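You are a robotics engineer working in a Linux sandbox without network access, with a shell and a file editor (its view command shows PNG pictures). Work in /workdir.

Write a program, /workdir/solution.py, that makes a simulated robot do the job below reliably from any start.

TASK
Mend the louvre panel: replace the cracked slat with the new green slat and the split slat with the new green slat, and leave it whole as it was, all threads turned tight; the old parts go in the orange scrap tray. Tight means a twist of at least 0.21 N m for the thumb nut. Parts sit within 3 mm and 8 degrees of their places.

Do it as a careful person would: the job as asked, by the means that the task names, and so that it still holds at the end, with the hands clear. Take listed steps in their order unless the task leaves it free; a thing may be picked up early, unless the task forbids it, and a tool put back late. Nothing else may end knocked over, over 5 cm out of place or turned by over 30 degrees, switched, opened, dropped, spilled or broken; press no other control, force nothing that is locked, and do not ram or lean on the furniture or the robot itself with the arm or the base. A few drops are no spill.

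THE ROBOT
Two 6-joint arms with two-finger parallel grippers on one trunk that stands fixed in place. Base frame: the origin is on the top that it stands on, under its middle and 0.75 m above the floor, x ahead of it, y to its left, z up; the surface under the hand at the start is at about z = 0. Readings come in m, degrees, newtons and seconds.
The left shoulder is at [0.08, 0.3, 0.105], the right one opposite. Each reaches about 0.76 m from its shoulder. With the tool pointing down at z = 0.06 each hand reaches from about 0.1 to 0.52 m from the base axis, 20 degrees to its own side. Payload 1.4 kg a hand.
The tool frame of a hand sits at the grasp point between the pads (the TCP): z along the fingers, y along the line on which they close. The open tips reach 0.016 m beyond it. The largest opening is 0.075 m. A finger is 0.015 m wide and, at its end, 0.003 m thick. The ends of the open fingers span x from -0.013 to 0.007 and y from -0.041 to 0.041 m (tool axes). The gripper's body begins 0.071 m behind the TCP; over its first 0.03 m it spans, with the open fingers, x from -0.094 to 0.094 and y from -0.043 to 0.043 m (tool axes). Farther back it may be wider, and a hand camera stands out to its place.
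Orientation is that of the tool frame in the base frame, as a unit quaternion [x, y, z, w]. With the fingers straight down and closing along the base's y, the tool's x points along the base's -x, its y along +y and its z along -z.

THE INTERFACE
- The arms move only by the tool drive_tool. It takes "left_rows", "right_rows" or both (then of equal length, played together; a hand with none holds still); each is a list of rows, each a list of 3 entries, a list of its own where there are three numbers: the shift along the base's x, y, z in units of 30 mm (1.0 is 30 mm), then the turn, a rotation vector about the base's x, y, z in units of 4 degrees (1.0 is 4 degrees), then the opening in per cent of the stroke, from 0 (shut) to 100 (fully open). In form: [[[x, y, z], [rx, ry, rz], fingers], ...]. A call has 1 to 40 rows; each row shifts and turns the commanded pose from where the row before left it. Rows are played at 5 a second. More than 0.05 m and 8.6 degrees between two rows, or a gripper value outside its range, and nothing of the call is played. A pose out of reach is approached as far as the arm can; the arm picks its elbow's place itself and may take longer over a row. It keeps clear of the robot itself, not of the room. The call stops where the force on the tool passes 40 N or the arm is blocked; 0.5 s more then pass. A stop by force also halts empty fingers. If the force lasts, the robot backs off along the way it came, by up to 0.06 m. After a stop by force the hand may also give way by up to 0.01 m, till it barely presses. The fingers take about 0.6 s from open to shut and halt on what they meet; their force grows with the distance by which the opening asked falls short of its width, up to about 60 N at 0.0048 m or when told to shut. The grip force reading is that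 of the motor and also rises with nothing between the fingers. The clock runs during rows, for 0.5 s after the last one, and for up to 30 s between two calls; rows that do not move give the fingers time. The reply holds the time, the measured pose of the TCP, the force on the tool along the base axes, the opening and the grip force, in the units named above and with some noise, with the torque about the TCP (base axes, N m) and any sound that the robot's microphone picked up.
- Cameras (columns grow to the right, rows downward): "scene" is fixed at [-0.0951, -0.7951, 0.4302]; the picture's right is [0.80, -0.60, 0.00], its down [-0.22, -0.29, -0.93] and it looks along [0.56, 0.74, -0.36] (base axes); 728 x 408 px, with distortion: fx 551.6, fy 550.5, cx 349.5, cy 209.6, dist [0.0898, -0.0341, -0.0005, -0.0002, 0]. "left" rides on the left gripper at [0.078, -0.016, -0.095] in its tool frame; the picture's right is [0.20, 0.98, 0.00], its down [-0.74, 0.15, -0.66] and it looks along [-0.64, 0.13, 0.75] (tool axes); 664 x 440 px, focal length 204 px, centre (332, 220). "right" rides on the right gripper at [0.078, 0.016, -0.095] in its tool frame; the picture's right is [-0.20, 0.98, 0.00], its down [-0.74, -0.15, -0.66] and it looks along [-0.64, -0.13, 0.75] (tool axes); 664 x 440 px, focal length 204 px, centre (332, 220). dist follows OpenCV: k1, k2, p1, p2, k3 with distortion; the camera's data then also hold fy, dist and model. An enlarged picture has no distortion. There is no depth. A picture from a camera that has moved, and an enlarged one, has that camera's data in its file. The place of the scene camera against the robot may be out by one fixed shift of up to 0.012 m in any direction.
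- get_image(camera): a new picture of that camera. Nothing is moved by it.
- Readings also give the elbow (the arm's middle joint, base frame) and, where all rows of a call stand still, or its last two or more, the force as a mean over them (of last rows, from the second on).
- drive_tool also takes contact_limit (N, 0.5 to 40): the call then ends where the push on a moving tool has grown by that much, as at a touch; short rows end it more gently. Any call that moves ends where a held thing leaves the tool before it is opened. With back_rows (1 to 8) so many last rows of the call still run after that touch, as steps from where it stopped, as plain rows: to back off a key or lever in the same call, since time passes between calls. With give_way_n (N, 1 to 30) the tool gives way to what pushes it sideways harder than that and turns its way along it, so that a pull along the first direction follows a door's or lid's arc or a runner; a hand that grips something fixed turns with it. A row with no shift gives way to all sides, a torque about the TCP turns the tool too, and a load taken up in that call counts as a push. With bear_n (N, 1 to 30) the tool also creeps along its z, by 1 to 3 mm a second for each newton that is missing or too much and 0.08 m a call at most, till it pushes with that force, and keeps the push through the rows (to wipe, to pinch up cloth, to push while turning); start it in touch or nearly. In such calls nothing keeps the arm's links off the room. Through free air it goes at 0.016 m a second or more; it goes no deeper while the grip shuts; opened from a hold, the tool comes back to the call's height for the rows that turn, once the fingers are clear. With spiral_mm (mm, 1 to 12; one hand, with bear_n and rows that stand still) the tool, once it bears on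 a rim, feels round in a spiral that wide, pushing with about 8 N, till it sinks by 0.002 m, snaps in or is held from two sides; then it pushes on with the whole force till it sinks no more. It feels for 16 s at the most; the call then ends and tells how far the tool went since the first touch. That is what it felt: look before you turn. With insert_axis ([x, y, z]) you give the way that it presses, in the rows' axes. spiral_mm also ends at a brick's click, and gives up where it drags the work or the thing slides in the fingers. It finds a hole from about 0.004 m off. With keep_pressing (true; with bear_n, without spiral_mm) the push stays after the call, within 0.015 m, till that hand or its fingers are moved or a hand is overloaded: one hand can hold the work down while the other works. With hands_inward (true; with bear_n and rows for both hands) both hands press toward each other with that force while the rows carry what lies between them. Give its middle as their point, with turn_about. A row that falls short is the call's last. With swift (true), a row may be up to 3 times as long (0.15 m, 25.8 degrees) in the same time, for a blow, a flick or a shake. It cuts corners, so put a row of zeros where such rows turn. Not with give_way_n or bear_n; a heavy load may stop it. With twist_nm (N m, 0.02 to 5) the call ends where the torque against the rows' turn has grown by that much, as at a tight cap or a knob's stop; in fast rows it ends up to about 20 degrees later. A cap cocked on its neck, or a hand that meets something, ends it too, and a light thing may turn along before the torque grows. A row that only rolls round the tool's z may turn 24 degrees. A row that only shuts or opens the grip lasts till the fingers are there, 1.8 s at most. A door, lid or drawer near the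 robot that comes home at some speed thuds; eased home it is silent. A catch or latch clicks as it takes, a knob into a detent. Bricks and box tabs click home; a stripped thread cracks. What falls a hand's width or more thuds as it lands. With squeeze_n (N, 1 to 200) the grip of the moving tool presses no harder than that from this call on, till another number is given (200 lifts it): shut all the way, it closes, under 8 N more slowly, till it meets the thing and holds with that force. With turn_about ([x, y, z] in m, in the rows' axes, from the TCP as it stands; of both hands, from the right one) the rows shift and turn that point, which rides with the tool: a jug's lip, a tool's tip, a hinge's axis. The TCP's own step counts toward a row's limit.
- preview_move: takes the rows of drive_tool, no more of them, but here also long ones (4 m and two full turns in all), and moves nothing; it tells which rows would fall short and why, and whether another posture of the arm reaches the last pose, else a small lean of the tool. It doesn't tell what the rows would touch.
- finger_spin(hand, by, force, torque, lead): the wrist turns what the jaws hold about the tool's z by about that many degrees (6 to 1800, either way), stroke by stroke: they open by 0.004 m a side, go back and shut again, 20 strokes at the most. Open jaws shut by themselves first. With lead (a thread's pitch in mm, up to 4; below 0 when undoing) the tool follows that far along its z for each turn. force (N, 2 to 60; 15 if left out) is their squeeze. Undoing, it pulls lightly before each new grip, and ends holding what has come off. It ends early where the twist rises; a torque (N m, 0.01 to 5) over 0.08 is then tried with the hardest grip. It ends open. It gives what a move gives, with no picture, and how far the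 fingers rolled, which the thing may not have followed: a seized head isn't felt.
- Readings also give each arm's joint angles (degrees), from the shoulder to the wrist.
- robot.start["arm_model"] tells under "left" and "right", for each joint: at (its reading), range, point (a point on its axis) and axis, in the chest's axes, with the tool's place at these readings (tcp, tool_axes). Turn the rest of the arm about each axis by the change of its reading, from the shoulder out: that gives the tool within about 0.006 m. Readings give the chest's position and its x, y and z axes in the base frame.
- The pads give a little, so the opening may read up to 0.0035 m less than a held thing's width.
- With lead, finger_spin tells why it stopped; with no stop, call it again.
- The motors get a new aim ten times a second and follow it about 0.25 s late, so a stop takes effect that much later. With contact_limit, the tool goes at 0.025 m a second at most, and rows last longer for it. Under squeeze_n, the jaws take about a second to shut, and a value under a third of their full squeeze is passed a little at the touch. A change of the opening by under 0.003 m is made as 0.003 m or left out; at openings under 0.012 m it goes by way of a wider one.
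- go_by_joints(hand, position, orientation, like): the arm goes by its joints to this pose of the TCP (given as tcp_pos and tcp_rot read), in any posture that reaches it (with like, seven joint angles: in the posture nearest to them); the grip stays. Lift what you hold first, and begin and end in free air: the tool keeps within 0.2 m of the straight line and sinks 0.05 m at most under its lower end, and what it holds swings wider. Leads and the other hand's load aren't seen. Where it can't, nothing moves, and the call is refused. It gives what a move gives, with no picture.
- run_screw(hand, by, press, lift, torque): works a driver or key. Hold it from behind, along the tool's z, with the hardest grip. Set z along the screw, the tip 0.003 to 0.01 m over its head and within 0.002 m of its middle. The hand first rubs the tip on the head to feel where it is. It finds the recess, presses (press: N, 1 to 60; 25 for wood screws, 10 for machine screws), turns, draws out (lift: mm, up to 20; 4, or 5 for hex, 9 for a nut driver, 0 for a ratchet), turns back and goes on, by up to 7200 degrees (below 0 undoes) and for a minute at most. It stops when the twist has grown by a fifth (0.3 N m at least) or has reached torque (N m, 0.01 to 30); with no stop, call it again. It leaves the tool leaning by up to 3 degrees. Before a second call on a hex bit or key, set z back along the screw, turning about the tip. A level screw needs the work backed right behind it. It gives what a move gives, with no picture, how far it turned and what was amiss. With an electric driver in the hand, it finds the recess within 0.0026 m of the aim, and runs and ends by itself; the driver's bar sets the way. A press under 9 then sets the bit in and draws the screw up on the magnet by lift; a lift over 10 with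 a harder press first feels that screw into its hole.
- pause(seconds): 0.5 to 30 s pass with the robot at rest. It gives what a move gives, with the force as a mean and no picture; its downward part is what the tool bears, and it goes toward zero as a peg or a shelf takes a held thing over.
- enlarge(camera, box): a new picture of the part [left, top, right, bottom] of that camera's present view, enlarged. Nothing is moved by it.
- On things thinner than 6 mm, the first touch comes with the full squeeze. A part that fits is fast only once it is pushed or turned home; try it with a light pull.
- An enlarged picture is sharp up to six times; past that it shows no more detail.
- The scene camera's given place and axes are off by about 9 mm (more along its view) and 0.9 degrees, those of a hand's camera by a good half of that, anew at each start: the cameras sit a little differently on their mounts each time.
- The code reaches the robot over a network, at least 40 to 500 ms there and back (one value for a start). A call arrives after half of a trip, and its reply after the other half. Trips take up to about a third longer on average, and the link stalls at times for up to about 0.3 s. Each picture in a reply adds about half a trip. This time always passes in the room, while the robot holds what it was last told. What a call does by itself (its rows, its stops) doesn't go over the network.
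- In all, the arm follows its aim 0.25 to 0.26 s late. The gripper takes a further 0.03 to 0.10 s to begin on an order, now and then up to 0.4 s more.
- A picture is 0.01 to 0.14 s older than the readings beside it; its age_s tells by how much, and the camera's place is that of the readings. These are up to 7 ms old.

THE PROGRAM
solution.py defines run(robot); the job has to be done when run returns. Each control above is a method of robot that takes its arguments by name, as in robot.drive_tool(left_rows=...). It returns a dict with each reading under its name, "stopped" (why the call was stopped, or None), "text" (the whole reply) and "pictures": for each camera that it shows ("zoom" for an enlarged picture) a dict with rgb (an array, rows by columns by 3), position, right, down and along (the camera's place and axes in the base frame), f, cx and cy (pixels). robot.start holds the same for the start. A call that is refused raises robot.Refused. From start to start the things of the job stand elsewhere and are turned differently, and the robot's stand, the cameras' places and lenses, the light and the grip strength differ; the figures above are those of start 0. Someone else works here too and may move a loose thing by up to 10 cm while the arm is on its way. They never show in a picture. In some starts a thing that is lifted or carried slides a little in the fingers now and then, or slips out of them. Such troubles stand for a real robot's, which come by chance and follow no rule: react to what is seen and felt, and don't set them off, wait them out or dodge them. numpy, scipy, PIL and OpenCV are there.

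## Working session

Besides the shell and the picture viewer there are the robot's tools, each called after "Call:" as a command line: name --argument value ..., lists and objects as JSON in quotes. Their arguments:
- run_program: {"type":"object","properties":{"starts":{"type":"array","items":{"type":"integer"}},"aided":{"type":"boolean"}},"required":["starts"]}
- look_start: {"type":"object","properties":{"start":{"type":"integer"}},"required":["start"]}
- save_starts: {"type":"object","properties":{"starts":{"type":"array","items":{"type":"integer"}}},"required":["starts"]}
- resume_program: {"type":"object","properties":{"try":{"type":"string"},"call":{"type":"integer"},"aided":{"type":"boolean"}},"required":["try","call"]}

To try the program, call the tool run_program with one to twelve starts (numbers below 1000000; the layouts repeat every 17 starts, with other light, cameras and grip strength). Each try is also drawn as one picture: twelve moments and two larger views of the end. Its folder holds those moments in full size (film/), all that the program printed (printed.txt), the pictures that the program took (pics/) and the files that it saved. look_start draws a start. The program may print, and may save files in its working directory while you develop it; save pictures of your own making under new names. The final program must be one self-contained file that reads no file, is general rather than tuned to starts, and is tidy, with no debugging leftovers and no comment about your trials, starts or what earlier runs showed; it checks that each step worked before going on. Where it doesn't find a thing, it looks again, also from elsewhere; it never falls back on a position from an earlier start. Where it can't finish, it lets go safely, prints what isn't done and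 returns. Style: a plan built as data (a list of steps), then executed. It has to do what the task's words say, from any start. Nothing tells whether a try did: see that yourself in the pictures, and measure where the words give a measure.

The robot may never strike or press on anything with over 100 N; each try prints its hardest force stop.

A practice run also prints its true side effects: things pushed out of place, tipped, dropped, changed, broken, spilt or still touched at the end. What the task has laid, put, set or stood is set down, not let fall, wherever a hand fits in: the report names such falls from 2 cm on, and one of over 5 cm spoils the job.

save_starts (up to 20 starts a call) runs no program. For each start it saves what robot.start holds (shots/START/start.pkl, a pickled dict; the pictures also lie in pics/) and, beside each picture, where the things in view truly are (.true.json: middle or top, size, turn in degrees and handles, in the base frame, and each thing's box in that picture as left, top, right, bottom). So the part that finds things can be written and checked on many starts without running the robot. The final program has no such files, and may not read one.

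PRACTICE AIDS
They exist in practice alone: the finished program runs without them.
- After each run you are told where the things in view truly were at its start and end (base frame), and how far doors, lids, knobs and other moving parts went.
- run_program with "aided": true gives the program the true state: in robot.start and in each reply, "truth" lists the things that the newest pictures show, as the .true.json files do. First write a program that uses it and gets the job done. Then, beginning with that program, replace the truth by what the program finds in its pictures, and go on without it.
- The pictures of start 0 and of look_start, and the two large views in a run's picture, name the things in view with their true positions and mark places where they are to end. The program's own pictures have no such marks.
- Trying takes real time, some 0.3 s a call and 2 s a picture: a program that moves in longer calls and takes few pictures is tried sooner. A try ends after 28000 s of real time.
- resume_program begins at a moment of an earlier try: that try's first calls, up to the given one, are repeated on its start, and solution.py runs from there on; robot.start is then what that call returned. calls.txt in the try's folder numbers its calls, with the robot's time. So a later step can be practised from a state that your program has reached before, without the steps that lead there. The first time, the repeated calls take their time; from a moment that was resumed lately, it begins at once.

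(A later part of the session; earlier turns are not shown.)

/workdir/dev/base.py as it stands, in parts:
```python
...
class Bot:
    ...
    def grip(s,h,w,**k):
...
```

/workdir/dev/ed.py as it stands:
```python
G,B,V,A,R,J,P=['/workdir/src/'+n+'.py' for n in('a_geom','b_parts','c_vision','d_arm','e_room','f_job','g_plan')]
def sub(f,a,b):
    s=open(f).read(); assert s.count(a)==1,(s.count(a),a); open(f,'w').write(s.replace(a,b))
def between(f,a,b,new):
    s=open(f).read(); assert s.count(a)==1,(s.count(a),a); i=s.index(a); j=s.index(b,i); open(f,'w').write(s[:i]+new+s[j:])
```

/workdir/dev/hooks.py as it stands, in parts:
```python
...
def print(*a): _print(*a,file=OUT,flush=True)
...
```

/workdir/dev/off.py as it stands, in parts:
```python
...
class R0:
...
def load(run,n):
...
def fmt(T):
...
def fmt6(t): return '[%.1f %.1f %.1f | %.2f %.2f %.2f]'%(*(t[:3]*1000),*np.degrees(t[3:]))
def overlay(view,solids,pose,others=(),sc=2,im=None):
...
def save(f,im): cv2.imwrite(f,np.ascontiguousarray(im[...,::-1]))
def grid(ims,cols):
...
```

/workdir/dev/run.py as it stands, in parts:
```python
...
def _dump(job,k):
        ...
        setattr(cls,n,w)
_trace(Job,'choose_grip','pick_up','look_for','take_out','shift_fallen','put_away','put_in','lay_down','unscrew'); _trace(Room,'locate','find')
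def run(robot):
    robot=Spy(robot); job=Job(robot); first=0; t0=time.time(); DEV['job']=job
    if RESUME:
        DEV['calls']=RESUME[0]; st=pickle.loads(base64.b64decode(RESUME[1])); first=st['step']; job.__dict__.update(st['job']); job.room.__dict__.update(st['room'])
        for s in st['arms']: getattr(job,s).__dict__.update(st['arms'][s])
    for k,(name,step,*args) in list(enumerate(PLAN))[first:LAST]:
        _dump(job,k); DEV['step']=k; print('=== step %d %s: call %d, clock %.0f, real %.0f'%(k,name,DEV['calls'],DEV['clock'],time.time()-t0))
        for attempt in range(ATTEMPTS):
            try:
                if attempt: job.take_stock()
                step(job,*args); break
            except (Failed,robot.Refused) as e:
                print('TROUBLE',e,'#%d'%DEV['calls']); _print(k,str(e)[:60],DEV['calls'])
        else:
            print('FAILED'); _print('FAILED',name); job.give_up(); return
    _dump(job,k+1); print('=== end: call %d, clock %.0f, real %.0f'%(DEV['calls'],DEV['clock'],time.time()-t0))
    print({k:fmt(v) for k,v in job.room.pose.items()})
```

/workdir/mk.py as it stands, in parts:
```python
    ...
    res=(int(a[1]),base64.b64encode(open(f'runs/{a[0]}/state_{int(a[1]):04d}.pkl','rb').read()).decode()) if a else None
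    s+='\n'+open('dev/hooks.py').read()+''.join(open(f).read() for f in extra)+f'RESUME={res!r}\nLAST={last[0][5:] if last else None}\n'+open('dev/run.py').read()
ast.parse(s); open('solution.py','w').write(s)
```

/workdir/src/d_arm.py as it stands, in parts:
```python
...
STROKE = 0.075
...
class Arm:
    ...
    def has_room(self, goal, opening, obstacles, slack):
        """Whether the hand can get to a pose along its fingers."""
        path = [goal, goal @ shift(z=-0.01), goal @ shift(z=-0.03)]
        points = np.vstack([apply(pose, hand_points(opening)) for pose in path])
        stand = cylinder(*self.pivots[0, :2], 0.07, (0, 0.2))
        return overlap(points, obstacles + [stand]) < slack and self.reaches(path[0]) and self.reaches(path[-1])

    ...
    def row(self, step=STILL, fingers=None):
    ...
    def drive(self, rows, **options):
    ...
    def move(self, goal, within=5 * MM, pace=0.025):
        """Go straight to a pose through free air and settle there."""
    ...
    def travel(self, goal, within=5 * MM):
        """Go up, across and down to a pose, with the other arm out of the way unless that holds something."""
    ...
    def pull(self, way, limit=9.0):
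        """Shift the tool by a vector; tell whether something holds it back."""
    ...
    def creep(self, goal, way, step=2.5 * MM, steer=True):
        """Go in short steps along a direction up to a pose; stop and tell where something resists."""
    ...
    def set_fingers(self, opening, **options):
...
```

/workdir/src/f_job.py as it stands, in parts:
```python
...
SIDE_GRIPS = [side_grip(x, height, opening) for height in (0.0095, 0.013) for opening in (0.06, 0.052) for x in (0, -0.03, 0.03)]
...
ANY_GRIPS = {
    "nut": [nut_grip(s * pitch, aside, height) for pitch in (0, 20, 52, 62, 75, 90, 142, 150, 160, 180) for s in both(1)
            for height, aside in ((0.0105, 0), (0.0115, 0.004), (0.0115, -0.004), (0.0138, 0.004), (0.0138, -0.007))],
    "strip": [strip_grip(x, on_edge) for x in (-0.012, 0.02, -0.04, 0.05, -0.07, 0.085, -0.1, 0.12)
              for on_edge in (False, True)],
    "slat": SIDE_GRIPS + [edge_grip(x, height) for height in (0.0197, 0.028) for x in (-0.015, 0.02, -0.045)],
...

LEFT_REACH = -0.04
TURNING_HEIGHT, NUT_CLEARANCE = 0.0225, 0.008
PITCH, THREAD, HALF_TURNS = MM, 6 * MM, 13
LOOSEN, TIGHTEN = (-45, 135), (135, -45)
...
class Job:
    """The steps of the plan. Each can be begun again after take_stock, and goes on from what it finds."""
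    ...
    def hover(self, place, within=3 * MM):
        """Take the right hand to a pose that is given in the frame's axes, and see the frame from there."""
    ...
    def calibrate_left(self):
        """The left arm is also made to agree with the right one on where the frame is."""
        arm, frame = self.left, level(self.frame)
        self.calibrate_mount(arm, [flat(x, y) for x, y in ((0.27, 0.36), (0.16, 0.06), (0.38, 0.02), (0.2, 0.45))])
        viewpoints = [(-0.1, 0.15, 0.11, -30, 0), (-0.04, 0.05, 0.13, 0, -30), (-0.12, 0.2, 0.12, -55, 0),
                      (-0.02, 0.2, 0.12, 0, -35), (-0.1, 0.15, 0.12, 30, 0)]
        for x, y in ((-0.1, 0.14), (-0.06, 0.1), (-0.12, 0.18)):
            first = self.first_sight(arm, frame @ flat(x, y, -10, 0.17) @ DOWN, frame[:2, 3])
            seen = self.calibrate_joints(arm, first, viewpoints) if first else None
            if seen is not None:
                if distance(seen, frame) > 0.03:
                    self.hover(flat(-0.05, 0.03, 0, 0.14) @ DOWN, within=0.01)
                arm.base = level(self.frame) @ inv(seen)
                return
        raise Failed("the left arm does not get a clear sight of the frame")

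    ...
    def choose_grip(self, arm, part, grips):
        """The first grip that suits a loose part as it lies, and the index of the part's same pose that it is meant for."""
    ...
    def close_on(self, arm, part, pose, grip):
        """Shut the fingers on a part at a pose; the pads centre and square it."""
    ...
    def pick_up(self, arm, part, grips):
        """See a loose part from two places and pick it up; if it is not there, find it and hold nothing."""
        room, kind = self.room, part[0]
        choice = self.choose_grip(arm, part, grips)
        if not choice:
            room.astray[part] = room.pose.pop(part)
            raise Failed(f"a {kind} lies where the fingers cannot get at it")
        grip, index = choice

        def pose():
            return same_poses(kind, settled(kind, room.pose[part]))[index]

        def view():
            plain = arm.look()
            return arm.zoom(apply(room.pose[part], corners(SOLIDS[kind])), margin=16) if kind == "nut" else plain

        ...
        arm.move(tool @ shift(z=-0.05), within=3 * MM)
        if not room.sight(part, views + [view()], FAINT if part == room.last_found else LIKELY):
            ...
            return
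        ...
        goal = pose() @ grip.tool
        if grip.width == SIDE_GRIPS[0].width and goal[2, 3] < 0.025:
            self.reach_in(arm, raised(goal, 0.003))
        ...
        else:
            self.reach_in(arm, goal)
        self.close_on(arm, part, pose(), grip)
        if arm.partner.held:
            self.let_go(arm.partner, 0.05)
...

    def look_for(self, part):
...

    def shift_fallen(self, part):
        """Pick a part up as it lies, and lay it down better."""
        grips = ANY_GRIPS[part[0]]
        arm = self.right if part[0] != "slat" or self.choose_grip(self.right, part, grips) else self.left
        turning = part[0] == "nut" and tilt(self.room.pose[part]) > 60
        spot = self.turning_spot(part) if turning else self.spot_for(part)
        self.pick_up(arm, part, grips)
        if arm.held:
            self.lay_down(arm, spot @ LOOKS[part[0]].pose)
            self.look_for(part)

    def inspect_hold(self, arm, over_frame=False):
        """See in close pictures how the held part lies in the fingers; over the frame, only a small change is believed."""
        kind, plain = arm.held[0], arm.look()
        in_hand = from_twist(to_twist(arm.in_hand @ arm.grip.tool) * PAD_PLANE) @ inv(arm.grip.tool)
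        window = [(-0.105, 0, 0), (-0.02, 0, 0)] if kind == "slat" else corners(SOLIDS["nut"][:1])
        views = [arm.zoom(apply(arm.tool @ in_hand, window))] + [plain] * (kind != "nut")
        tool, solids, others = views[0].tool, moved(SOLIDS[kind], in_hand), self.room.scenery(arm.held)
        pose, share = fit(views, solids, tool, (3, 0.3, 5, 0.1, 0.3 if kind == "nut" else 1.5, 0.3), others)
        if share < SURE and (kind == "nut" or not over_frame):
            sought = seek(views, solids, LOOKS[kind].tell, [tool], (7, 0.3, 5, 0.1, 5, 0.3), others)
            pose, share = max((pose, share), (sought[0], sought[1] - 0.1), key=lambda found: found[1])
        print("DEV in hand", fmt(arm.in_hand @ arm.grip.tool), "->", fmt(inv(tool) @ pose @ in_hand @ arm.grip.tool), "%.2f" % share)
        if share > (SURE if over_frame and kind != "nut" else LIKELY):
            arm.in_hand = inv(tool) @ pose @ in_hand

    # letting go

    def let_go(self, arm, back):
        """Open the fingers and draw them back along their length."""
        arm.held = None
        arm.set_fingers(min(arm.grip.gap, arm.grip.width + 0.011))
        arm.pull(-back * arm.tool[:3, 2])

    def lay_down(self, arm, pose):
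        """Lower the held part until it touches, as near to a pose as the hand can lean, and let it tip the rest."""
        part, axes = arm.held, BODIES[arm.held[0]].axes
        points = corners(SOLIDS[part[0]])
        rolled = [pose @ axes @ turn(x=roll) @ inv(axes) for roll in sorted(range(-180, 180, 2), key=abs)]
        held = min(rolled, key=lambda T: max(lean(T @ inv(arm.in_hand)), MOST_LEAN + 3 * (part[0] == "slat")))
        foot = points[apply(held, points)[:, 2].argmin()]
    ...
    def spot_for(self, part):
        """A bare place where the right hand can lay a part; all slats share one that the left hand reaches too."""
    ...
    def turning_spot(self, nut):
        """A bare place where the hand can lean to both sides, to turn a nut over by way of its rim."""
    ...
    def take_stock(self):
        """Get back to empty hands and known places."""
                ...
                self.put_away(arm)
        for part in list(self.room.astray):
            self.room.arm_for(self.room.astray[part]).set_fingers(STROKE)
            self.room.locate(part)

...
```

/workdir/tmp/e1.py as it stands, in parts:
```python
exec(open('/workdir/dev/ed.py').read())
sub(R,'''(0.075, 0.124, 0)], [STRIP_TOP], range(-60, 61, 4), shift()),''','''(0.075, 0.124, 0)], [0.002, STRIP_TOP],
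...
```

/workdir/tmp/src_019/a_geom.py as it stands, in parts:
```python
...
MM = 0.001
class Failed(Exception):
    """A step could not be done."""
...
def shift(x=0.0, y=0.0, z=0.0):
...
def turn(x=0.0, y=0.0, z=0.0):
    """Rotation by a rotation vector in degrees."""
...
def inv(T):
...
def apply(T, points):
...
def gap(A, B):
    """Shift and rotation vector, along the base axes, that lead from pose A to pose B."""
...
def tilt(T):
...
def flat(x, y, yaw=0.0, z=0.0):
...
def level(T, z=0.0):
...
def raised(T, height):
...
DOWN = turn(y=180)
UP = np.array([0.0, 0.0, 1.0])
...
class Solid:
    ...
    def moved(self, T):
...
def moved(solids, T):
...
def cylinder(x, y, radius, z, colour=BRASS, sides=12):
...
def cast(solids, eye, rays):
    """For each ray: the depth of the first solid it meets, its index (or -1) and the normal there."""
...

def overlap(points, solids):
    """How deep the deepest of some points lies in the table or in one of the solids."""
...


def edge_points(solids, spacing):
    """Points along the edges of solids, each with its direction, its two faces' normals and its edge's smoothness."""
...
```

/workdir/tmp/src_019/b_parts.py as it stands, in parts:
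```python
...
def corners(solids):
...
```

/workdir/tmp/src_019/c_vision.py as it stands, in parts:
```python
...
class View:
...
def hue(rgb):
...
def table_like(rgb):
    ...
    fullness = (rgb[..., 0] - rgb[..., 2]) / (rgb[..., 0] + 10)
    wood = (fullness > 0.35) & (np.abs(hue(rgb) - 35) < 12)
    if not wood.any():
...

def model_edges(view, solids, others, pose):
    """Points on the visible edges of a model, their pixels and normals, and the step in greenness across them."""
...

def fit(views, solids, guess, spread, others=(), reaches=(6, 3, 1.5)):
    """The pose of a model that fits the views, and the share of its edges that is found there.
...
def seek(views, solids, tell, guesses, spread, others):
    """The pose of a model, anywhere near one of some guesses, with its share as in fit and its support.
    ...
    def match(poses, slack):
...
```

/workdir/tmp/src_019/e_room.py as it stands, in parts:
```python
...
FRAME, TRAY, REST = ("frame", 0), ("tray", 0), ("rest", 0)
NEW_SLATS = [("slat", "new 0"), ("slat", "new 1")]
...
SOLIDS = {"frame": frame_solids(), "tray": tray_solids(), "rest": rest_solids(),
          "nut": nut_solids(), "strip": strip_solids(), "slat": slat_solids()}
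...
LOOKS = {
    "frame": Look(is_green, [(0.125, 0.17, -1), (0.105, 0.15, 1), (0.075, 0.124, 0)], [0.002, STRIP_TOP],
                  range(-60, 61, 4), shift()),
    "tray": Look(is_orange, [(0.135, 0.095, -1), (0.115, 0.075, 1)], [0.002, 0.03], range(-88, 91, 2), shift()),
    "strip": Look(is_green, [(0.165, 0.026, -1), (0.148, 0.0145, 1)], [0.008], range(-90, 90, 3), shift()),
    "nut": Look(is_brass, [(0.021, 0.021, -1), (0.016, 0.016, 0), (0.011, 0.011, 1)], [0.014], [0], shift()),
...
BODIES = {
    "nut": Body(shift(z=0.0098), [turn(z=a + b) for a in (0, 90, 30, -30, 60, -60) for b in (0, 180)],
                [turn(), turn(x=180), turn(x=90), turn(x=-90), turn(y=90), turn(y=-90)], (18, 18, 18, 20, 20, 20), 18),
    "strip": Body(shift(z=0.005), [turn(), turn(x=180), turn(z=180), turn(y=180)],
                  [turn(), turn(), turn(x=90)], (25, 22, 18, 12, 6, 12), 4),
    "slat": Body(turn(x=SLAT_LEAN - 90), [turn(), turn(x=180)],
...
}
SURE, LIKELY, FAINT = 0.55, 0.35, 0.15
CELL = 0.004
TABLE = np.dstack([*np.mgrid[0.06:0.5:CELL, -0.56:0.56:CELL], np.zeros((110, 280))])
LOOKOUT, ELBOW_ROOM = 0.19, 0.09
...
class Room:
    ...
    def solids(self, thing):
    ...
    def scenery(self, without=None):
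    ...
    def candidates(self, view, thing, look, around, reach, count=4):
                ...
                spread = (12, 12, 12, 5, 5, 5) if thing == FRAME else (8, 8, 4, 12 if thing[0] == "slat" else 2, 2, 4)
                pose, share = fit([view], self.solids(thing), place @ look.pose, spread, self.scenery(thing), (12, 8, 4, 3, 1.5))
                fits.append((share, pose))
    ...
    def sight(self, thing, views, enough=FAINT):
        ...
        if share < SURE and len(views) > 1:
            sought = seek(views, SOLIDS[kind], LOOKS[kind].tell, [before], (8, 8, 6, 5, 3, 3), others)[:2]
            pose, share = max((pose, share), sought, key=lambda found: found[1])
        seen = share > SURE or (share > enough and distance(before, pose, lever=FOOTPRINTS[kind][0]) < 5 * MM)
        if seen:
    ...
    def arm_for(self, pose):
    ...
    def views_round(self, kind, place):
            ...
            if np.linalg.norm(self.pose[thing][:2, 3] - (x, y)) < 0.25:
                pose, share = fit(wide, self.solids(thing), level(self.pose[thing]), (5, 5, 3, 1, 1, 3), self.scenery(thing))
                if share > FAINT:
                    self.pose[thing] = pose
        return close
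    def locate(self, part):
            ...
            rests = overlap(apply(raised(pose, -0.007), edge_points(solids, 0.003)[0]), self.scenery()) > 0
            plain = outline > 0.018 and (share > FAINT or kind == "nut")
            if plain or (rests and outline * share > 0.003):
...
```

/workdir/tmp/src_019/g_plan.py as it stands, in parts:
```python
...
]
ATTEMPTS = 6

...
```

```bash
cd /workdir && python3 - <<'E'
exec(open('dev/ed.py').read())
between(G,'def overlap(points','def edge_points','''def depth_in(points, solids):
    """How deep the deepest of some points lies in one of the solids; below zero, about how far they keep clear."""
    return max([-1] + [(s.offsets - points @ s.normals.T).min(1).max(initial=-1) for s in solids])


def overlap(points, solids):
    """How deep the deepest of some points lies in the table or in one of the solids."""
    low = points[points[:, 2] < max([0] + [s.corners[:, 2].max() for s in solids])]
    return max(-points[:, 2].min(), depth_in(low, solids))


''')
sub(A,'''        stand = cylinder(*self.pivots[0, :2], 0.07, (0, 0.2))
        return overlap(points, obstacles + [stand]) < slack and self.reaches(path[0]) and self.reaches(path[-1])''',
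'''        stands = [cylinder(*self.pivots[0, :2], 0.07, (0, 0.2)), cylinder(0, 0, 0.075, (0, 0.6))]
        clear = max(overlap(points, obstacles), depth_in(points, stands)) < slack
        return clear and self.reaches(path[0]) and self.reaches(path[-1])''')
sub(R,'''            sought = seek(views, SOLIDS[kind], LOOKS[kind].tell, [before], (8, 8, 6, 5, 3, 3), others)[:2]
            pose, share = max((pose, share), sought, key=lambda found: found[1])
''','''            sought, sought_share, outline = seek(views, SOLIDS[kind], LOOKS[kind].tell, [before], (8, 8, 6, 5, 3, 3), others)
            if kind == "nut" and outline > CLEAR_OUTLINE and share < enough:
                sought_share = 1.0
            pose, share = max((pose, share), (sought, sought_share), key=lambda found: found[1])
''')
sub(R,'plain = outline > 0.018 and','plain = outline > CLEAR_OUTLINE and')
sub(R,'''SURE, LIKELY, FAINT = 0.55, 0.35, 0.15
''','''SURE, LIKELY, FAINT = 0.55, 0.35, 0.15
CLEAR_OUTLINE = 0.018
''')
sub(V,'''def fit(views, solids, guess, spread, others=(), reaches=(6, 3, 1.5)):''','''def fit(views, solids, guess, spread, others=(), reaches=NARROW):''')
sub(V,'''def model_edges(view''','''NARROW, WIDE = (6, 3, 1.5), (12, 8, 4, 3, 1.5)


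def model_edges(view''')
sub(R,'self.scenery(thing), (12, 8, 4, 3, 1.5))','self.scenery(thing), WIDE)')
sub(R,'''                pose, share = fit(wide, self.solids(thing), level(self.pose[thing]), (5, 5, 3, 1, 1, 3), self.scenery(thing))
                if share > FAINT:
''','''                fits = [fit(wide, self.solids(thing), level(self.pose[thing]), (8, 8, 3, 1, 1, 4), self.scenery(thing), reaches)
                        for reaches in (NARROW, WIDE)]
                pose, share = max(fits, key=lambda found: found[1])
                if share > FAINT:
''')
between(J,'    def shift_fallen(self','    def inspect_hold','''    def shift_fallen(self, part):
        """Pick a part up as it lies, and lay it down better."""
        kind, grips = part[0], ANY_GRIPS[part[0]]
        if self.choose_grip(self.right, part, grips):
            turning = kind == "nut" and tilt(self.room.pose[part]) > 60
            arm, spot = self.right, self.turning_spot(part) if turning else self.spot_for(part)
        elif kind != "strip" and self.choose_grip(self.left, part, grips):
            arm, spot = self.left, self.spot_for(NEW_SLATS[0])
        else:
            return self.drag_clear(part)
        self.pick_up(arm, part, grips)
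        if arm.held:
            self.lay_down(arm, spot @ LOOKS[kind].pose)
            self.look_for(part)

    def drag_clear(self, part):
        """Where the fingers cannot get round a part, draw it into the open with the shut fingertips on top of it."""
        kind, pose, obstacles = part[0], self.room.pose[part], self.room.scenery(part)
        arm, middle = self.room.arm_for(pose), (pose @ BODIES[kind].axes)[:3, 3]
        top = middle + UP * (1 - cast(moved(SOLIDS[kind], pose), middle + UP, -UP[None])[0])
        points = apply(pose, edge_points(SOLIDS[kind], 0.01)[0])

        def cramped(way):
            nearness = sum(max(depth_in(points + u * way, obstacles), -0.02) for u in (0.3, 1))
            return nearness + 0.05 * np.linalg.norm(middle + way - (0.28, -0.1, 0))

        way = min((apply(turn(z=a), (0.035, 0, 0)) for a in range(0, 360, 15)), key=cramped)
        tools = [shift(*top) @ flat(0, 0, yaw, 0.016) @ DOWN for yaw in (0, 30, -30, 60, -60, 90)]
        tool = next((tool for tool in tools if arm.has_room(tool, 0, obstacles, 2 * MM)), None)
        if tool is None:
            self.room.astray[part] = self.room.pose.pop(part)
            raise Failed(f"a {kind} lies where the fingers cannot get at it")
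        arm.set_fingers(0)
        arm.travel(raised(tool, 0.015), within=2 * MM)
        arm.creep(raised(tool, -0.012), -UP, step=3 * MM)
        arm.drive([arm.row(np.r_[way / 12, 0, 0, 0])] * 12 + [arm.row()])
        print("DEV dragged", way, arm.force, fmt6(gap(tool, arm.tool)))
        arm.move(raised(arm.tool, 0.06), pace=0.01)
        arm.set_fingers(STROKE)
        self.room.pose[part] = shift(*(way / 2)) @ pose
        self.look_for(part)

''')
sub(J,'''        choice = self.choose_grip(arm, part, grips)
        if not choice:
            room.astray[part] = room.pose.pop(part)
            raise Failed(f"a {kind} lies where the fingers cannot get at it")
''','''        choice = self.choose_grip(arm, part, grips)
        if not choice:
            return self.look_for(part)
''')
sub(P,'ATTEMPTS = 6','ATTEMPTS = 8')
sub(V,'np.abs(hue(rgb) - 35) < 12','np.abs(hue(rgb) - 37) < 14')
sub('dev/run.py',"""                if attempt: job.take_stock()
""","""                if attempt: job.take_stock(); _dump(job,k)
""")
sub('dev/run.py',"'shift_fallen',","'shift_fallen','drag_clear',")
E
cat > dev/t29.py <<'E'
exec(open('/workdir/dev/off.py').read())
import time
# turning spots and the stale frame, offline
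for d in sorted(glob.glob('runs/01[69]_start*')):
    fs=sorted(glob.glob(d+'/state_*.pkl')); sts=[pickle.load(open(f,'rb')) for f in fs]
    sts=[s for s in sts if ('nut',1) in s['room']['pose'] and ('nut',-1) in s['room']['pose'] and ('strip',-1) in s['room']['seated']]
    if not sts: continue
    st=sts[-1]; job=Job(R0(int(d.split('start')[1]))); job.room.__dict__.update(st['room'])
    for s in st['arms']: getattr(job,s).__dict__.update(st['arms'][s])
    job.left.go_home=lambda:0; job.room.survey=lambda *a:0
    t=time.time(); print(d[5:],end=' ')
    try: job.turning_spot(('nut',1))
    except Failed as e: print(e,fmt(job.frame),fmt(job.room.pose['nut',-1]),fmt(job.room.pose[REST]))
wide=[load('019_start7',n) for n in (451,454,457)]; r=wide[0].room
for re in (NARROW,WIDE):
    p,s=fit(wide,r.solids(FRAME),level(r.pose[FRAME]),(8,8,3,1,1,4),r.scenery(FRAME),re); print(fmt(p),s)
E
python3 dev/t29.py
```

```text
016_start20 DEV spot [212.0 68.0 0.0 | -0.00 -0.00 -105.00]
016_start21 DEV spot [180.0 84.0 0.0 | -0.00 -0.00 -105.00]
016_start22 DEV spot [212.0 68.0 0.0 | -0.00 -0.00 -105.00]
016_start23 DEV spot [164.0 92.0 0.0 | -0.00 -0.00 -105.00]
016_start25 DEV spot [212.0 68.0 0.0 | -0.00 -0.00 -105.00]
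016_start26 DEV spot [196.0 68.0 0.0 | -0.00 -0.00 -113.00]
016_start27 DEV spot [212.0 64.0 0.0 | -0.00 -0.00 -105.00]
016_start28 DEV spot [212.0 68.0 0.0 | -0.00 -0.00 -105.00]
016_start29 DEV spot [188.0 76.0 0.0 | -0.00 -0.00 -105.00]
016_start30 DEV spot [212.0 72.0 0.0 | -0.00 -0.00 -105.00]
016_start31 DEV spot [212.0 68.0 0.0 | -0.00 -0.00 -105.00]
016_start33 DEV spot [180.0 84.0 0.0 | -0.00 -0.00 -105.00]
019_start2 DEV spot [212.0 68.0 0.0 | -0.00 -0.00 -105.00]
019_start34 DEV spot [212.0 68.0 0.0 | -0.00 -0.00 -105.00]
019_start35 DEV spot [212.0 68.0 0.0 | -0.00 -0.00 -105.00]
019_start37 DEV spot [212.0 68.0 0.0 | -0.00 -0.00 -105.00]
019_start39 DEV spot [212.0 68.0 0.0 | -0.00 -0.00 -105.00]
019_start41 DEV spot [200.0 104.0 0.0 | -0.00 -0.00 -105.00]
019_start42 DEV spot [212.0 68.0 0.0 | -0.00 -0.00 -105.00]
019_start44 DEV spot [212.0 68.0 0.0 | -0.00 -0.00 -105.00]
019_start46 DEV spot [180.0 84.0 0.0 | -0.00 -0.00 -105.00]
019_start48 DEV spot [212.0 68.0 0.0 | -0.00 -0.00 -105.00]
019_start7 DEV spot [212.0 68.0 0.0 | -0.00 -0.00 -105.00]
[338.8 -164.8 -0.1 | -0.08 -0.08 -12.91] 0.08095663023985394
[340.0 -159.4 0.2 | 0.41 -0.32 -12.72] 0.16902914295563032
```

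```bash
cd /workdir && python3 - <<'E'
exec(open('/workdir/dev/off.py').read())
ims=[]
for n in (451,454,457,462,465,468):
    v=load('019_start7',n); r=v.room
    if n==451: print(fmt(r.pose[FRAME]),sorted(r.seated))
    p,s=fit([v],r.solids(FRAME),level(r.pose[FRAME]),(8,8,3,1,1,4),r.scenery(FRAME),WIDE); print(n,fmt(p),'%.2f'%s,fmt(v.tool@DOWN),np.degrees(v.joints).round())
    ims.append(overlay(v,r.solids(FRAME),level(r.pose[FRAME]),r.scenery(FRAME),1,v.rgb.copy()))
save('tmp/a.png',grid(ims[:4],2))
E
sed -n '/^#\(44[5-9]\|45[0-9]\) /p' runs/019_start7/log.txt | cut -c1-200;  grep -m1 "^DEV" runs/019_start7/out.txt
```

```text
[335.8 -166.4 -0.6 | -0.20 0.08 -13.82] [('slat', 0), ('slat', 1), ('slat', 2), ('slat', 3), ('slat', 5)]
451 [340.3 -159.9 -0.3 | 0.25 -0.55 -12.79] 0.12 [301.9 8.8 117.8 | 0.45 -0.33 -0.07] [47. 34. 63. 84. 91. 44.]
454 [337.5 -166.9 1.2 | -0.15 0.77 -13.17] 0.08 [361.4 -45.0 116.5 | -0.07 -0.05 -0.31] [37. 37. 58. 86. 91. 34.]
457 [340.4 -162.7 -0.9 | 0.33 -0.69 -12.77] 0.04 [253.5 55.6 113.0 | 0.11 0.13 0.31] [56. 36. 60. 85. 90. 53.]
462 [340.2 -161.4 -0.7 | 0.47 -0.76 -12.69] 0.14 [295.6 -12.7 116.8 | -0.17 0.11 -0.11] [46. 29. 70. 82. 91. 43.]
465 [337.5 -167.0 1.0 | 0.47 0.85 -12.49] 0.13 [361.7 -55.8 116.0 | 0.09 -0.40 -0.18] [36. 34. 61. 85. 91. 32.]
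468 [334.3 -181.9 0.8 | 0.20 -0.19 -12.87] 0.59 [277.5 38.4 114.3 | 0.06 0.05 0.48] [53. 36. 59. 86. 91. 49.]
#445 t=683.8 left n=3 {} pos [356.2  20.3  97. ] F [-0.2, -0.3, 0.3] T [0.01, -0.01, -0.01] open 11.1 grip 0 
#446 t=688.1 left n=18 {} pos [235.8 413.  162.6] F [-1.2, -0.8, -0.6] T [0.02, -0.02, -0.01] open 11.1 grip 0 
#447 t=693.0 right n=20 {} pos [183.5  56.9 188.2] F [-1.1, -0.1, -0.9] T [0.0, 0.01, 0.03] open 16.2 grip 0 
#449 t=696.0 right n=2 {} pos [183.7  57.6 187.1] F [-0.4, 0.4, 0.1] T [0.03, 0.01, -0.01] open 75.0 grip 0 
#450 t=698.1 right n=7 {} pos [298.3   1.6 118.7] F [0.4, -1.1, 0.2] T [0.03, -0.02, 0.02] open 75.0 grip 0 
#453 t=700.2 right n=5 {} pos [357.3 -51.3 117.8] F [-1.3, 0.0, -0.8] T [0.02, 0.0, 0.0] open 75.0 grip 0 
#456 t=702.9 right n=7 {} pos [250.7  48.2 113.8] F [0.1, -0.4, -0.5] T [0.01, -0.03, 0.0] open 75.0 grip 0 
#459 t=709.8 right n=6 {} pos [167.   -0.3 185.1] F [0.2, 0.9, 1.7] T [-0.01, 0.01, 0.0] open 75.0 grip 0 
DEV 8 1.0053791993280832 [-0.07  0.7  -0.91 -0.52 -0.67  3.05 -0.19  0.03  0.08  0.02  0.13 -0.06] [0.9 -3.1 3.5 | 0.19 0.02 -0.21]
```

View /workdir/tmp/a.png

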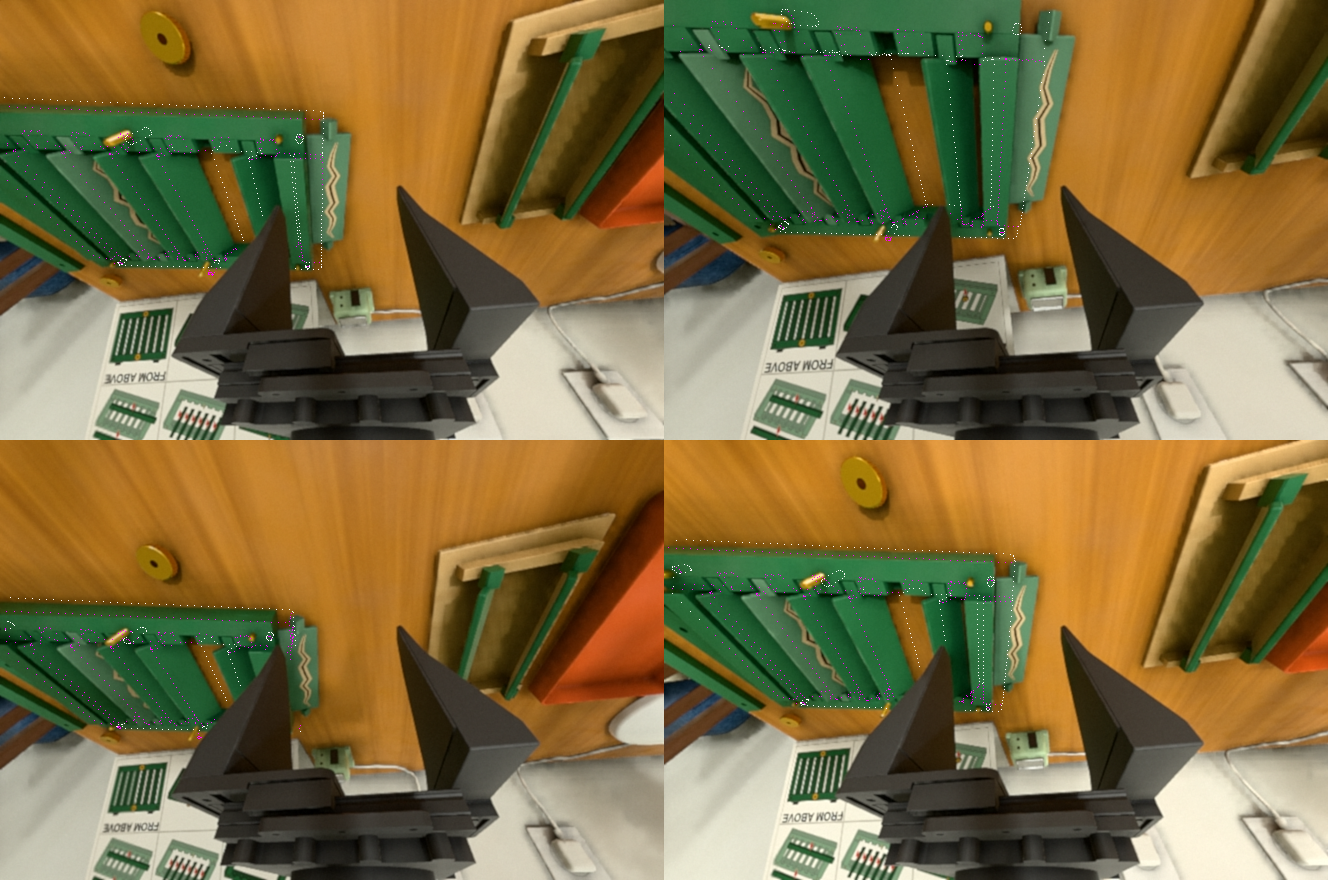

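```bash
cd /workdir && python3 - <<'E'
exec(open('dev/ed.py').read())
sub(R,'''                fits = [fit(wide, self.solids(thing), level(self.pose[thing]), (8, 8, 3, 1, 1, 4), self.scenery(thing), reaches)
                        for reaches in (NARROW, WIDE)]
                pose, share = max(fits, key=lambda found: found[1])
''','''                pose, share = fit(wide, self.solids(thing), level(self.pose[thing]), (5, 5, 3, 1, 1, 3), self.scenery(thing))
''')
sub(V,'''reaches=NARROW):''','''reaches=(6, 3, 1.5)):''')
sub(V,'''NARROW, WIDE = (6, 3, 1.5), (12, 8, 4, 3, 1.5)


''','')
sub(R,'self.scenery(thing), WIDE)','self.scenery(thing), (12, 8, 4, 3, 1.5))')
sub(J,'''        for part in list(self.room.astray):
''','''        if FRAME in self.room.pose:
            with suppress(Failed):
                self.hover(OVERVIEW, within=0.01)
        for part in list(self.room.astray):
''')
sub(J,'self.hover(flat(-0.05, 0.03, 0, 0.14) @ DOWN, within=0.01)','self.hover(OVERVIEW, within=0.01)')
sub(J,'LEFT_REACH = -0.04\n','LEFT_REACH = -0.04\nOVERVIEW = flat(-0.05, 0.03, 0, 0.14) @ DOWN\n')
E
python3 - <<'E'
exec(open('/workdir/dev/off.py').read())
for f in sorted(glob.glob('runs/019_start7/v*.pkl')):
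    n=int(f[-8:-4])
    if n in (27,) or 345<n<455:
        t=pickle.load(open(f,'rb'))['truth']; print(n,[(x['name'][:7],x['centre'],x['yaw']) for x in t if 'frame' in x['name'] or 'cracked' in x['name']])
E
```

```text
27 [('green l', [0.338, -0.171, 0.025], -102.0), ('cracked', [0.346, -0.111, 0.021], -102.0)]
351 [('green l', [0.334, -0.173, 0.025], -103.0), ('cracked', [0.343, -0.114, 0.021], -104.0)]
355 [('green l', [0.334, -0.173, 0.025], -103.0), ('cracked', [0.343, -0.114, 0.021], -104.0)]
358 [('green l', [0.334, -0.173, 0.025], -103.0), ('cracked', [0.343, -0.114, 0.021], -104.0)]
386 [('green l', [0.334, -0.173, 0.025], -103.0), ('cracked', [0.368, 0.085, 0.008], -98.0)]
388 [('green l', [0.334, -0.173, 0.025], -103.0), ('cracked', [0.368, 0.085, 0.008], -98.0)]
391 [('green l', [0.334, -0.173, 0.025], -103.0), ('cracked', [0.368, 0.085, 0.008], -98.0)]
414 [('green l', [0.334, -0.173, 0.025], -103.0), ('cracked', [0.357, 0.003, 0.008], 78.0)]
415 [('green l', [0.334, -0.173, 0.025], -103.0), ('cracked', [0.357, 0.003, 0.008], 78.0)]
417 [('green l', [0.334, -0.173, 0.025], -103.0), ('cracked', [0.357, 0.003, 0.008], 78.0)]
418 [('green l', [0.334, -0.173, 0.025], -103.0), ('cracked', [0.357, 0.003, 0.008], 78.0)]
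420 [('green l', [0.334, -0.173, 0.025], -103.0), ('cracked', [0.357, 0.003, 0.008], 78.0)]
421 [('green l', [0.334, -0.173, 0.025], -103.0), ('cracked', [0.357, 0.003, 0.008], 78.0)]
424 [('green l', [0.334, -0.173, 0.025], -103.0), ('cracked', [0.357, 0.003, 0.008], 78.0)]
426 [('green l', [0.334, -0.173, 0.025], -103.0), ('cracked', [0.357, 0.003, 0.008], 78.0)]
429 [('green l', [0.334, -0.173, 0.025], -103.0), ('cracked', [0.357, 0.003, 0.008], 78.0)]
448 [('green l', [0.332, -0.187, 0.025], -103.0), ('cracked', [0.351, -0.015, 0.008], 77.0)]
451 [('green l', [0.332, -0.187, 0.025], -103.0), ('cracked', [0.351, -0.015, 0.008], 77.0)]
452 [('green l', [0.332, -0.187, 0.025], -103.0), ('cracked', [0.351, -0.015, 0.008], 77.0)]
454 [('green l', [0.332, -0.187, 0.025], -103.0), ('cracked', [0.351, -0.015, 0.008], 77.0)]
```

```bash
cd /workdir && python3 - <<'E'
import re,glob,numpy as np,collections
S=collections.defaultdict(list)
for f in sorted(glob.glob('runs/01[679]*/out.txt')):
    L=open(f).read().split('\n'); what=None
    for i,l in enumerate(L):
        m=re.match(r"> (pick_up|take_out|unscrew) (?:\w+ )?\('(\w+)'",l)
        if m: what=m.groups()
        if l.startswith('DEV gripped'):
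            v=[float(x) for x in re.findall(r'-?\d+\.\d+',l)]; bad='did not get hold' in L[i+1]
            S[what,bad].append(v[2])
            if bad or v[2]>3: print(f[5:-8],what,'BAD' if bad else 'ok',l[11:])
for k,v in S.items(): print(k,len(v),np.percentile(v,[0,50,95,100]).round(1))
E
```

```text
017_start40 ('pick_up', 'nut') BAD  [-0.4 0.0 -0.3 | -0.23 -0.08 -0.16] 0.0
017_start41 ('pick_up', 'slat') BAD  [0.7 -1.9 21.8 | -0.24 0.37 0.08] 0.0
017_start41 ('pick_up', 'slat') ok  [0.5 0.2 17.6 | -0.14 0.06 -0.15] 0.0048
017_start42 ('pick_up', 'slat') BAD  [-0.0 -0.2 5.0 | 0.04 0.04 0.01] 0.0
019_start2 ('pick_up', 'slat') BAD  [-0.1 0.3 -0.4 | 0.15 -0.30 0.02] 0.049
019_start2 ('pick_up', 'slat') BAD  [-0.1 -0.2 10.3 | 0.04 -0.02 -0.01] 0.0049
019_start2 ('pick_up', 'slat') BAD  [0.9 0.3 5.5 | -0.29 0.44 0.07] 0.0
019_start2 ('pick_up', 'slat') BAD  [0.0 0.4 5.8 | -0.11 0.24 -0.03] 0.0
019_start2 ('pick_up', 'slat') BAD  [1.0 0.5 8.4 | -0.33 0.46 -0.05] 0.0
019_start34 ('pick_up', 'strip') BAD  [-0.9 0.1 9.2 | 0.04 -0.14 0.07] 0.0
019_start46 ('pick_up', 'slat') BAD  [0.4 5.8 12.3 | -1.24 0.27 -0.43] 0.0
019_start46 ('pick_up', 'slat') BAD  [2.4 6.5 6.0 | -1.27 0.36 -0.48] 0.0
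019_start7 ('pick_up', 'slat') BAD  [0.1 1.4 6.0 | 0.00 -0.00 0.23] 0.0
(None, False) 161 [-2.  -0.1  0.5  1.4]
(('unscrew', 'nut'), False) 55 [-0.9  0.1  0.8  2. ]
(('pick_up', 'nut'), False) 52 [-2.5 -0.4  0.4  0.5]
(('take_out', 'strip'), False) 49 [-3.8 -0.4  0.4  0.4]
(('take_out', 'slat'), False) 42 [-1.7 -0.2  0.4  0.5]
(('pick_up', 'slat'), False) 148 [-6.1 -0.5  0.7 17.6]
(('pick_up', 'strip'), False) 61 [-2.1 -0.3  0.4  0.9]
(('pick_up', 'nut'), True) 1 [-0.3 -0.3 -0.3 -0.3]
(('pick_up', 'slat'), True) 10 [-0.4  6.  17.5 21.8]
(('pick_up', 'strip'), True) 1 [9.2 9.2 9.2 9.2]
```

```bash
cd /workdir && python3 - <<'E'
exec(open('dev/ed.py').read())
sub(J,'''        self.close_on(arm, part, pose(), grip)
''','''        if (inv(arm.tool) @ goal)[2, 3] > 4 * MM:
            self.missed.append(goal)
            arm.pull(-0.04 * arm.tool[:3, 2])
            return self.drag_clear(part) if on_table else None
        self.close_on(arm, part, pose(), grip)
''')
sub(J,'''        if grip.width == SIDE_GRIPS[0].width and goal[2, 3] < 0.025:''','''        on_table = goal[2, 3] < 0.025
        if on_table and grip.width == SIDE_GRIPS[0].width:''')
sub(J,'''"""See a loose part from two places and pick it up; if it is not there, find it and hold nothing."""''','''"""See a loose part from two places and pick it up; the hand stays empty if it is not there or is hemmed in."""''')
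sub('dev/run.py','if attempt: job.take_stock()','if attempt or job.room.astray: job.take_stock()')
E
python3 - <<'E'
exec(open('/workdir/dev/off.py').read())
st=pickle.load(open('runs/019_start7/state_0348.pkl','rb'))
st['room']['seated'].discard(('slat',4)); st['room']['astray'][('slat',4)]=flat(.372,.092,-8,.09); st['arms']['left']['fingers']=15; st['arms']['right']['fingers']=21
pickle.dump(st,open('runs/019_start7/state_0411.pkl','wb'))
E
sed -n '/^#41[0-3] /p' runs/019_start7/log.txt | cut -c1-150; python3 mk.py dev/drops.py && timeout 560 python3 dev/dry.py 5 | tail -3; python3 mk.py 019_start7 411 last=9
```

```text
#410 t=635.7 left n=2 {} pos [366.6  88.4  99.1] F [-0.6, -0.1, 0.3] T [0.0, 0.01, -0.01] open 11.1 grip 0 
#411 t=638.6 left n=11 {'contact_limit': 9.0} pos [366.4  88.  139.1] F [0.5, 0.0, -0.3] T [0.03, 0.0, 0.04] open 11.1 grip 0 
#412 t=640.1 left n=2 {} pos [366.2  87.7 139. ] F [0.4, 0.3, 0.3] T [0.0, -0.01, 0.01] open 75.0 grip 0 
#413 t=641.5 left n=4 {} pos [306.9  87.4 114. ] F [0.8, 0.1, 1.0] T [-0.04, -0.01, 0.01] open 75.0 grip 0 
4 a nut slipped out of the fingers 125
6 a strip slipped out of the fingers 380
8 a slat slipped out of the fingers 481Traceback (most recent call last):
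  File "/workdir/dev/dry.py", line 71, in <module>
    f=Fake(); G['run'](f); print('dry run ended, clock',f.t)
              ~~~~~~~~^^^
  File "/workdir/solution.py", line 2068, in run
    step(job,*args); break
    ~~~~^^^^^^^^^^^
  File "/workdir/solution.py", line 1882, in scrap_slat
    self.lay_down(arm, level(room.pose[TRAY]) @ shift(0, 0.03 - 0.06 * k, TRAY_FLOOR) @ LOOKS["slat"].pose)
    ~~~~~~~~~~~~~^^^^^^^^^^^^^^^^^^^^^^^^^^^^^^^^^^^^^^^^^^^^^^^^^^^^^^^^^^^^^^^^^^^^^^^^^^^^^^^^^^^^^^^^^^
  File "/workdir/solution.py", line 2052, in w
    r=_f(self,*a,**k)
  File "/workdir/solution.py", line 1550, in lay_down
    part, axes = arm.held, BODIES[arm.held[0]].axes
                                  ~~~~~~~~^^^
TypeError: 'NoneType' object is not subscriptable
```

Call:
resume_program --try "019_start7" --call 411 --aided true

```text
start 7: the program ran to its end; ended at 851 s after 140 calls; force stops 0; side effects: none; picture: runs/020_start7/film.png
truly, at the start (base frame, m): green louvre frame middle [0.338, -0.171, 0.025], turned -102.0 degrees; green slat middle [0.354, -0.072, 0.021], turned -102.0 degrees; green slat middle [0.328, 0.243, 0.03], turned -89.0 degrees; green slat middle [0.337, -0.15, 0.021], turned -102.0 degrees; green slat middle [0.329, -0.189, 0.021], turned -102.0 degrees; green slat middle [0.329, 0.181, 0.03], turned -89.0 degrees; green slat middle [0.312, -0.268, 0.021], turned -102.0 degrees; cover strip middle [0.245, -0.151, 0.032], turned -102.0 degrees; cover strip middle [0.421, -0.189, 0.032], turned -102.0 degrees; thumb nut middle [0.245, -0.151, 0.044], turned -102.0 degrees; thumb nut middle [0.421, -0.189, 0.044], turned -102.0 degrees; cracked slat middle [0.346, -0.111, 0.021], turned -102.0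 degrees; split slat middle [0.32, -0.229, 0.021], turned -102.0 degrees; orange scrap tray top [0.332, 0.37, 0.004], turned -90.0 degrees; orange scrap tray middle [0.332, 0.37, 0.015], turned -90.0 degrees; slat rest middle [0.328, 0.212, 0.012], turned -89.0 degrees
truly, at the end (base frame, m): green louvre frame middle [0.334, -0.173, 0.025], turned -103.0 degrees; green slat middle [0.352, -0.075, 0.021], turned -104.0 degrees; green slat middle [0.328, 0.243, 0.03], turned -89.0 degrees; green slat middle [0.334, -0.152, 0.021], turned -104.0 degrees; green slat middle [0.324, -0.191, 0.021], turned -103.0 degrees; green slat middle [0.329, 0.181, 0.03], turned -89.0 degrees; green slat middle [0.306, -0.269, 0.021], turned -103.0 degrees; cover strip middle [0.262, -0.457, 0.005], turned -180.0 degrees; cover strip middle [0.263, -0.386, 0.005], turned 180.0 degrees; thumb nut middle [0.19, -0.101, 0.007], turned 75.0 degrees; thumb nut middle [0.446, -0.422, 0.007], turned 74.0 degrees; cracked slat middle [0.334, 0.398, 0.012], turned 89.0 degrees; split slat middle [0.315, -0.23, 0.021], turned -103.0 degrees; orange scrap tray top [0.332, 0.37, 0.004], turned -90.0 degrees; orange scrap tray middle [0.332, 0.37, 0.015], turned -90.0 degrees; slat rest middle [0.328, 0.212, 0.012], turned -89.0 degrees
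truly, parts that move: mosquito heater switch turns from -7 (shut) to 7 (open) degrees: -7 at the start, -7 to -7 on the way, -7 at the end
```

```bash
cd /workdir && grep -v "^   fit\|^> choose" runs/020_start7/out.txt | cut -c1-190; sed -n 60,72p dev/dry.py; tail -12 tmp/dry/out.txt | cut -c1-150
```

```text
=== step 8 lay the first damaged slat in the tray: call 411, clock 639, real 0
> locate ('slat', 4) #415
DEV seek [419, 422, 425] [('0.069 0.54', '[362.1 8.6 8.3 | -22.23 3.35 -11.62]'), ('0.006 0.00', '[361.3 22.8 19.9 | -77.66 7.40 -10.28]'), ('0.004 0.00', '[352.0 12.8 28.1 | -31.55 12.04 -1
  located ('slat', 4) [362.1 8.6 8.3 | 27.59 -1.88 -11.99] in frame [-16.0 178.6 8.0 | 27.72 1.54 1.12] []
  grip ('[0.0 10.0 8.4 | -50.00 -0.00 0.00]', 0.052, 0) part [362.1 8.6 8.3 | 27.59 -1.88 -11.99]
> pick_up left ('slat', 4) #425
  grip ('[0.0 10.0 8.4 | -50.00 -0.00 0.00]', 0.052, 0) part [362.1 8.6 8.3 | 27.59 -1.88 -11.99]
  grip None part [362.2 6.4 4.9 | 29.88 -3.51 -11.61]
  grip None part [362.2 6.4 4.9 | 29.88 -3.51 -11.61]
> shift_fallen ('slat', 4) #431
  grip None part [362.2 6.4 4.9 | 29.88 -3.51 -11.61]
  grip None part [362.2 6.4 4.9 | 29.88 -3.51 -11.61]
> drag_clear ('slat', 4) #431
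DEV dragged [0.0091 0.0338 0.    ] [ 0.  -0.8  0.8] [7.7 28.4 -0.8 | -0.75 0.89 0.21]
> look_for ('slat', 4) #451
> locate ('slat', 4) #451
DEV seek [455, 458, 461] [('0.106 0.19', '[365.0 9.9 7.1 | -14.53 -0.29 -12.32]'), ('0.105 0.19', '[365.0 9.9 7.4 | -14.97 -0.14 -12.30]'), ('0.104 0.19', '[365.0 9.9 7.6 | -15.38 -0.18 -12.
  located ('slat', 4) [365.0 9.9 7.1 | 35.28 -5.54 -11.19] in frame [-14.0 180.2 5.8 | 35.46 -1.25 1.94] []
  grip None part [365.0 9.9 7.1 | 35.28 -5.54 -11.19]
> shift_fallen ('slat', 4) #461
  grip None part [365.0 9.9 7.1 | 35.28 -5.54 -11.19]
  grip None part [365.0 9.9 7.1 | 35.28 -5.54 -11.19]
> drag_clear ('slat', 4) #461
DEV dragged [0.0091 0.0338 0.    ] [-1.  -0.4  0.5] [8.4 31.2 -8.1 | -0.27 0.45 0.21]
> look_for ('slat', 4) #475
> locate ('slat', 4) #475
DEV seek [479, 482, 485] [('0.129 0.27', '[364.5 9.2 7.0 | 10.86 -2.40 -11.73]'), ('0.129 0.28', '[364.5 9.2 7.1 | 10.78 -2.35 -11.74]'), ('0.128 0.28', '[364.5 9.2 7.1 | 10.89 -2.36 -11.73]
  located ('slat', 4) [364.5 9.2 7.0 | 60.67 -7.46 -10.07] in frame [-13.9 179.2 5.7 | 60.84 -0.20 2.08] []
  grip None part [364.5 9.2 7.0 | 60.67 -7.46 -10.07]
> shift_fallen ('slat', 4) #485
  grip None part [364.5 9.2 7.0 | 60.67 -7.46 -10.07]
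  grip None part [364.5 9.2 7.0 | 60.67 -7.46 -10.07]
> drag_clear ('slat', 4) #485
DEV dragged [0.0091 0.0338 0.    ] [-1.6 -1.   2.3] [3.6 24.4 -1.7 | -1.67 1.67 0.20]
> look_for ('slat', 4) #501
> locate ('slat', 4) #501
DEV seek [505, 508, 511] [('0.101 0.17', '[365.5 14.1 6.8 | -13.44 -0.54 -12.14]'), ('0.095 0.22', '[365.3 14.2 7.9 | -13.89 0.43 -12.00]'), ('0.094 0.22', '[365.5 14.1 7.5 | -13.53 0.05 -12
  located ('slat', 4) [365.5 14.1 6.8 | 36.37 -5.71 -10.93] in frame [-14.6 184.7 5.7 | 36.61 -1.28 2.18] []
  grip ('[0.0 7.3 6.1 | -50.00 -0.00 0.00]', 0.052, 0) part [365.5 14.1 6.8 | 36.37 -5.71 -10.93]
> pick_up left ('slat', 4) #511
  grip ('[0.0 7.3 6.1 | -50.00 -0.00 0.00]', 0.052, 0) part [365.5 14.1 6.8 | 36.37 -5.71 -10.93]
DEV gripped [0.5 -1.3 1.9 | -0.03 0.03 -0.06] 0.0432
DEV tray 0.79 [339.0 378.0 0.0 | 0.00 0.00 -2.00]
> lay_down left #538
DEV set down [-0.4 -0.3 -1.5 | 0.11 0.11 0.11] [0.2 0.4 3.8] [ 0.03 -0.06  0.02]
=== end: call 551, clock 850, real 241
{('tray', 0): '[339.0 378.0 0.0 | 0.00 0.00 -2.00]', ('slat', 'new 0'): '[340.8 186.5 28.4 | -0.69 0.92 1.31]', ('slat', 'new 1'): '[337.3 249.2 28.9 | 0.07 0.27 1.23]', ('rest', 0): '[337.1
G['PLAN'][:]=[(n,find_damage if f is fd else f,*a) for n,f,*a in G['PLAN']]
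def seek(views,solids,tell,guesses,spread,others):
    if np.random.rand()<.1: real_seek(views,solids,tell,guesses[:1],spread,others)
    g=guesses[np.random.randint(len(guesses)) if np.random.rand()<.5 else 0]
    z=G['apply'](g,G['corners'](solids))[:,2].min(); onf=abs(g[0,3]-.354)<.1 and abs(g[1,3]+.163)<.15
    return G['raised'](g,-z+.04*onf),.9,.05
real_seek=G['seek']; G['seek']=seek
def gone():
    for a in f.arms.values(): a.pre=.001
G['DEV']['dry']=gone
if len(sys.argv)>1: G['DROP'].update(rng=np.random.default_rng(int(sys.argv[1])),on=True); G['DROP_P']=.9
f=Fake(); G['run'](f); print('dry run ended, clock',f.t)
> look_for ('slat', 4) #526
> locate ('slat', 4) #526
DEV seek [530, 533, 536] [('0.033 0.90', '[191.1 87.2 8.2 | 9.10 -3.32 6.15]'), ('0.026 0.90', '[189.4 82.0 20.1 | 45.02 0.84 5.83]'), ('0.025 0.90', 
  located ('slat', 4) [236.0 40.0 7.7 | 49.94 3.05 6.55] in frame [-92.4 215.9 7.7 | 50.00 0.00 0.00] []
> choose_grip left ('slat', 4) #536
  grip ('[0.0 7.3 6.1 | -50.00 -0.00 0.00]', 0.06, 0) part [236.0 40.0 7.7 | 49.94 3.05 6.55]
> pick_up left ('slat', 4) #536
> choose_grip left ('slat', 4) #536
  grip ('[0.0 7.3 6.1 | -50.00 -0.00 0.00]', 0.06, 0) part [236.0 40.0 7.7 | 49.94 3.05 6.55]
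DEV gripped [-0.0 0.0 -6.0 | 0.00 -0.00 0.00] 0.042
DROPPED ('slat', 4) [264.6 143.6 123.6 | 49.99 0.87 1.87] in frame [-51.4 315.2 123.6 | 49.97 -2.18 -4.68] #562
> lay_down left #563
```

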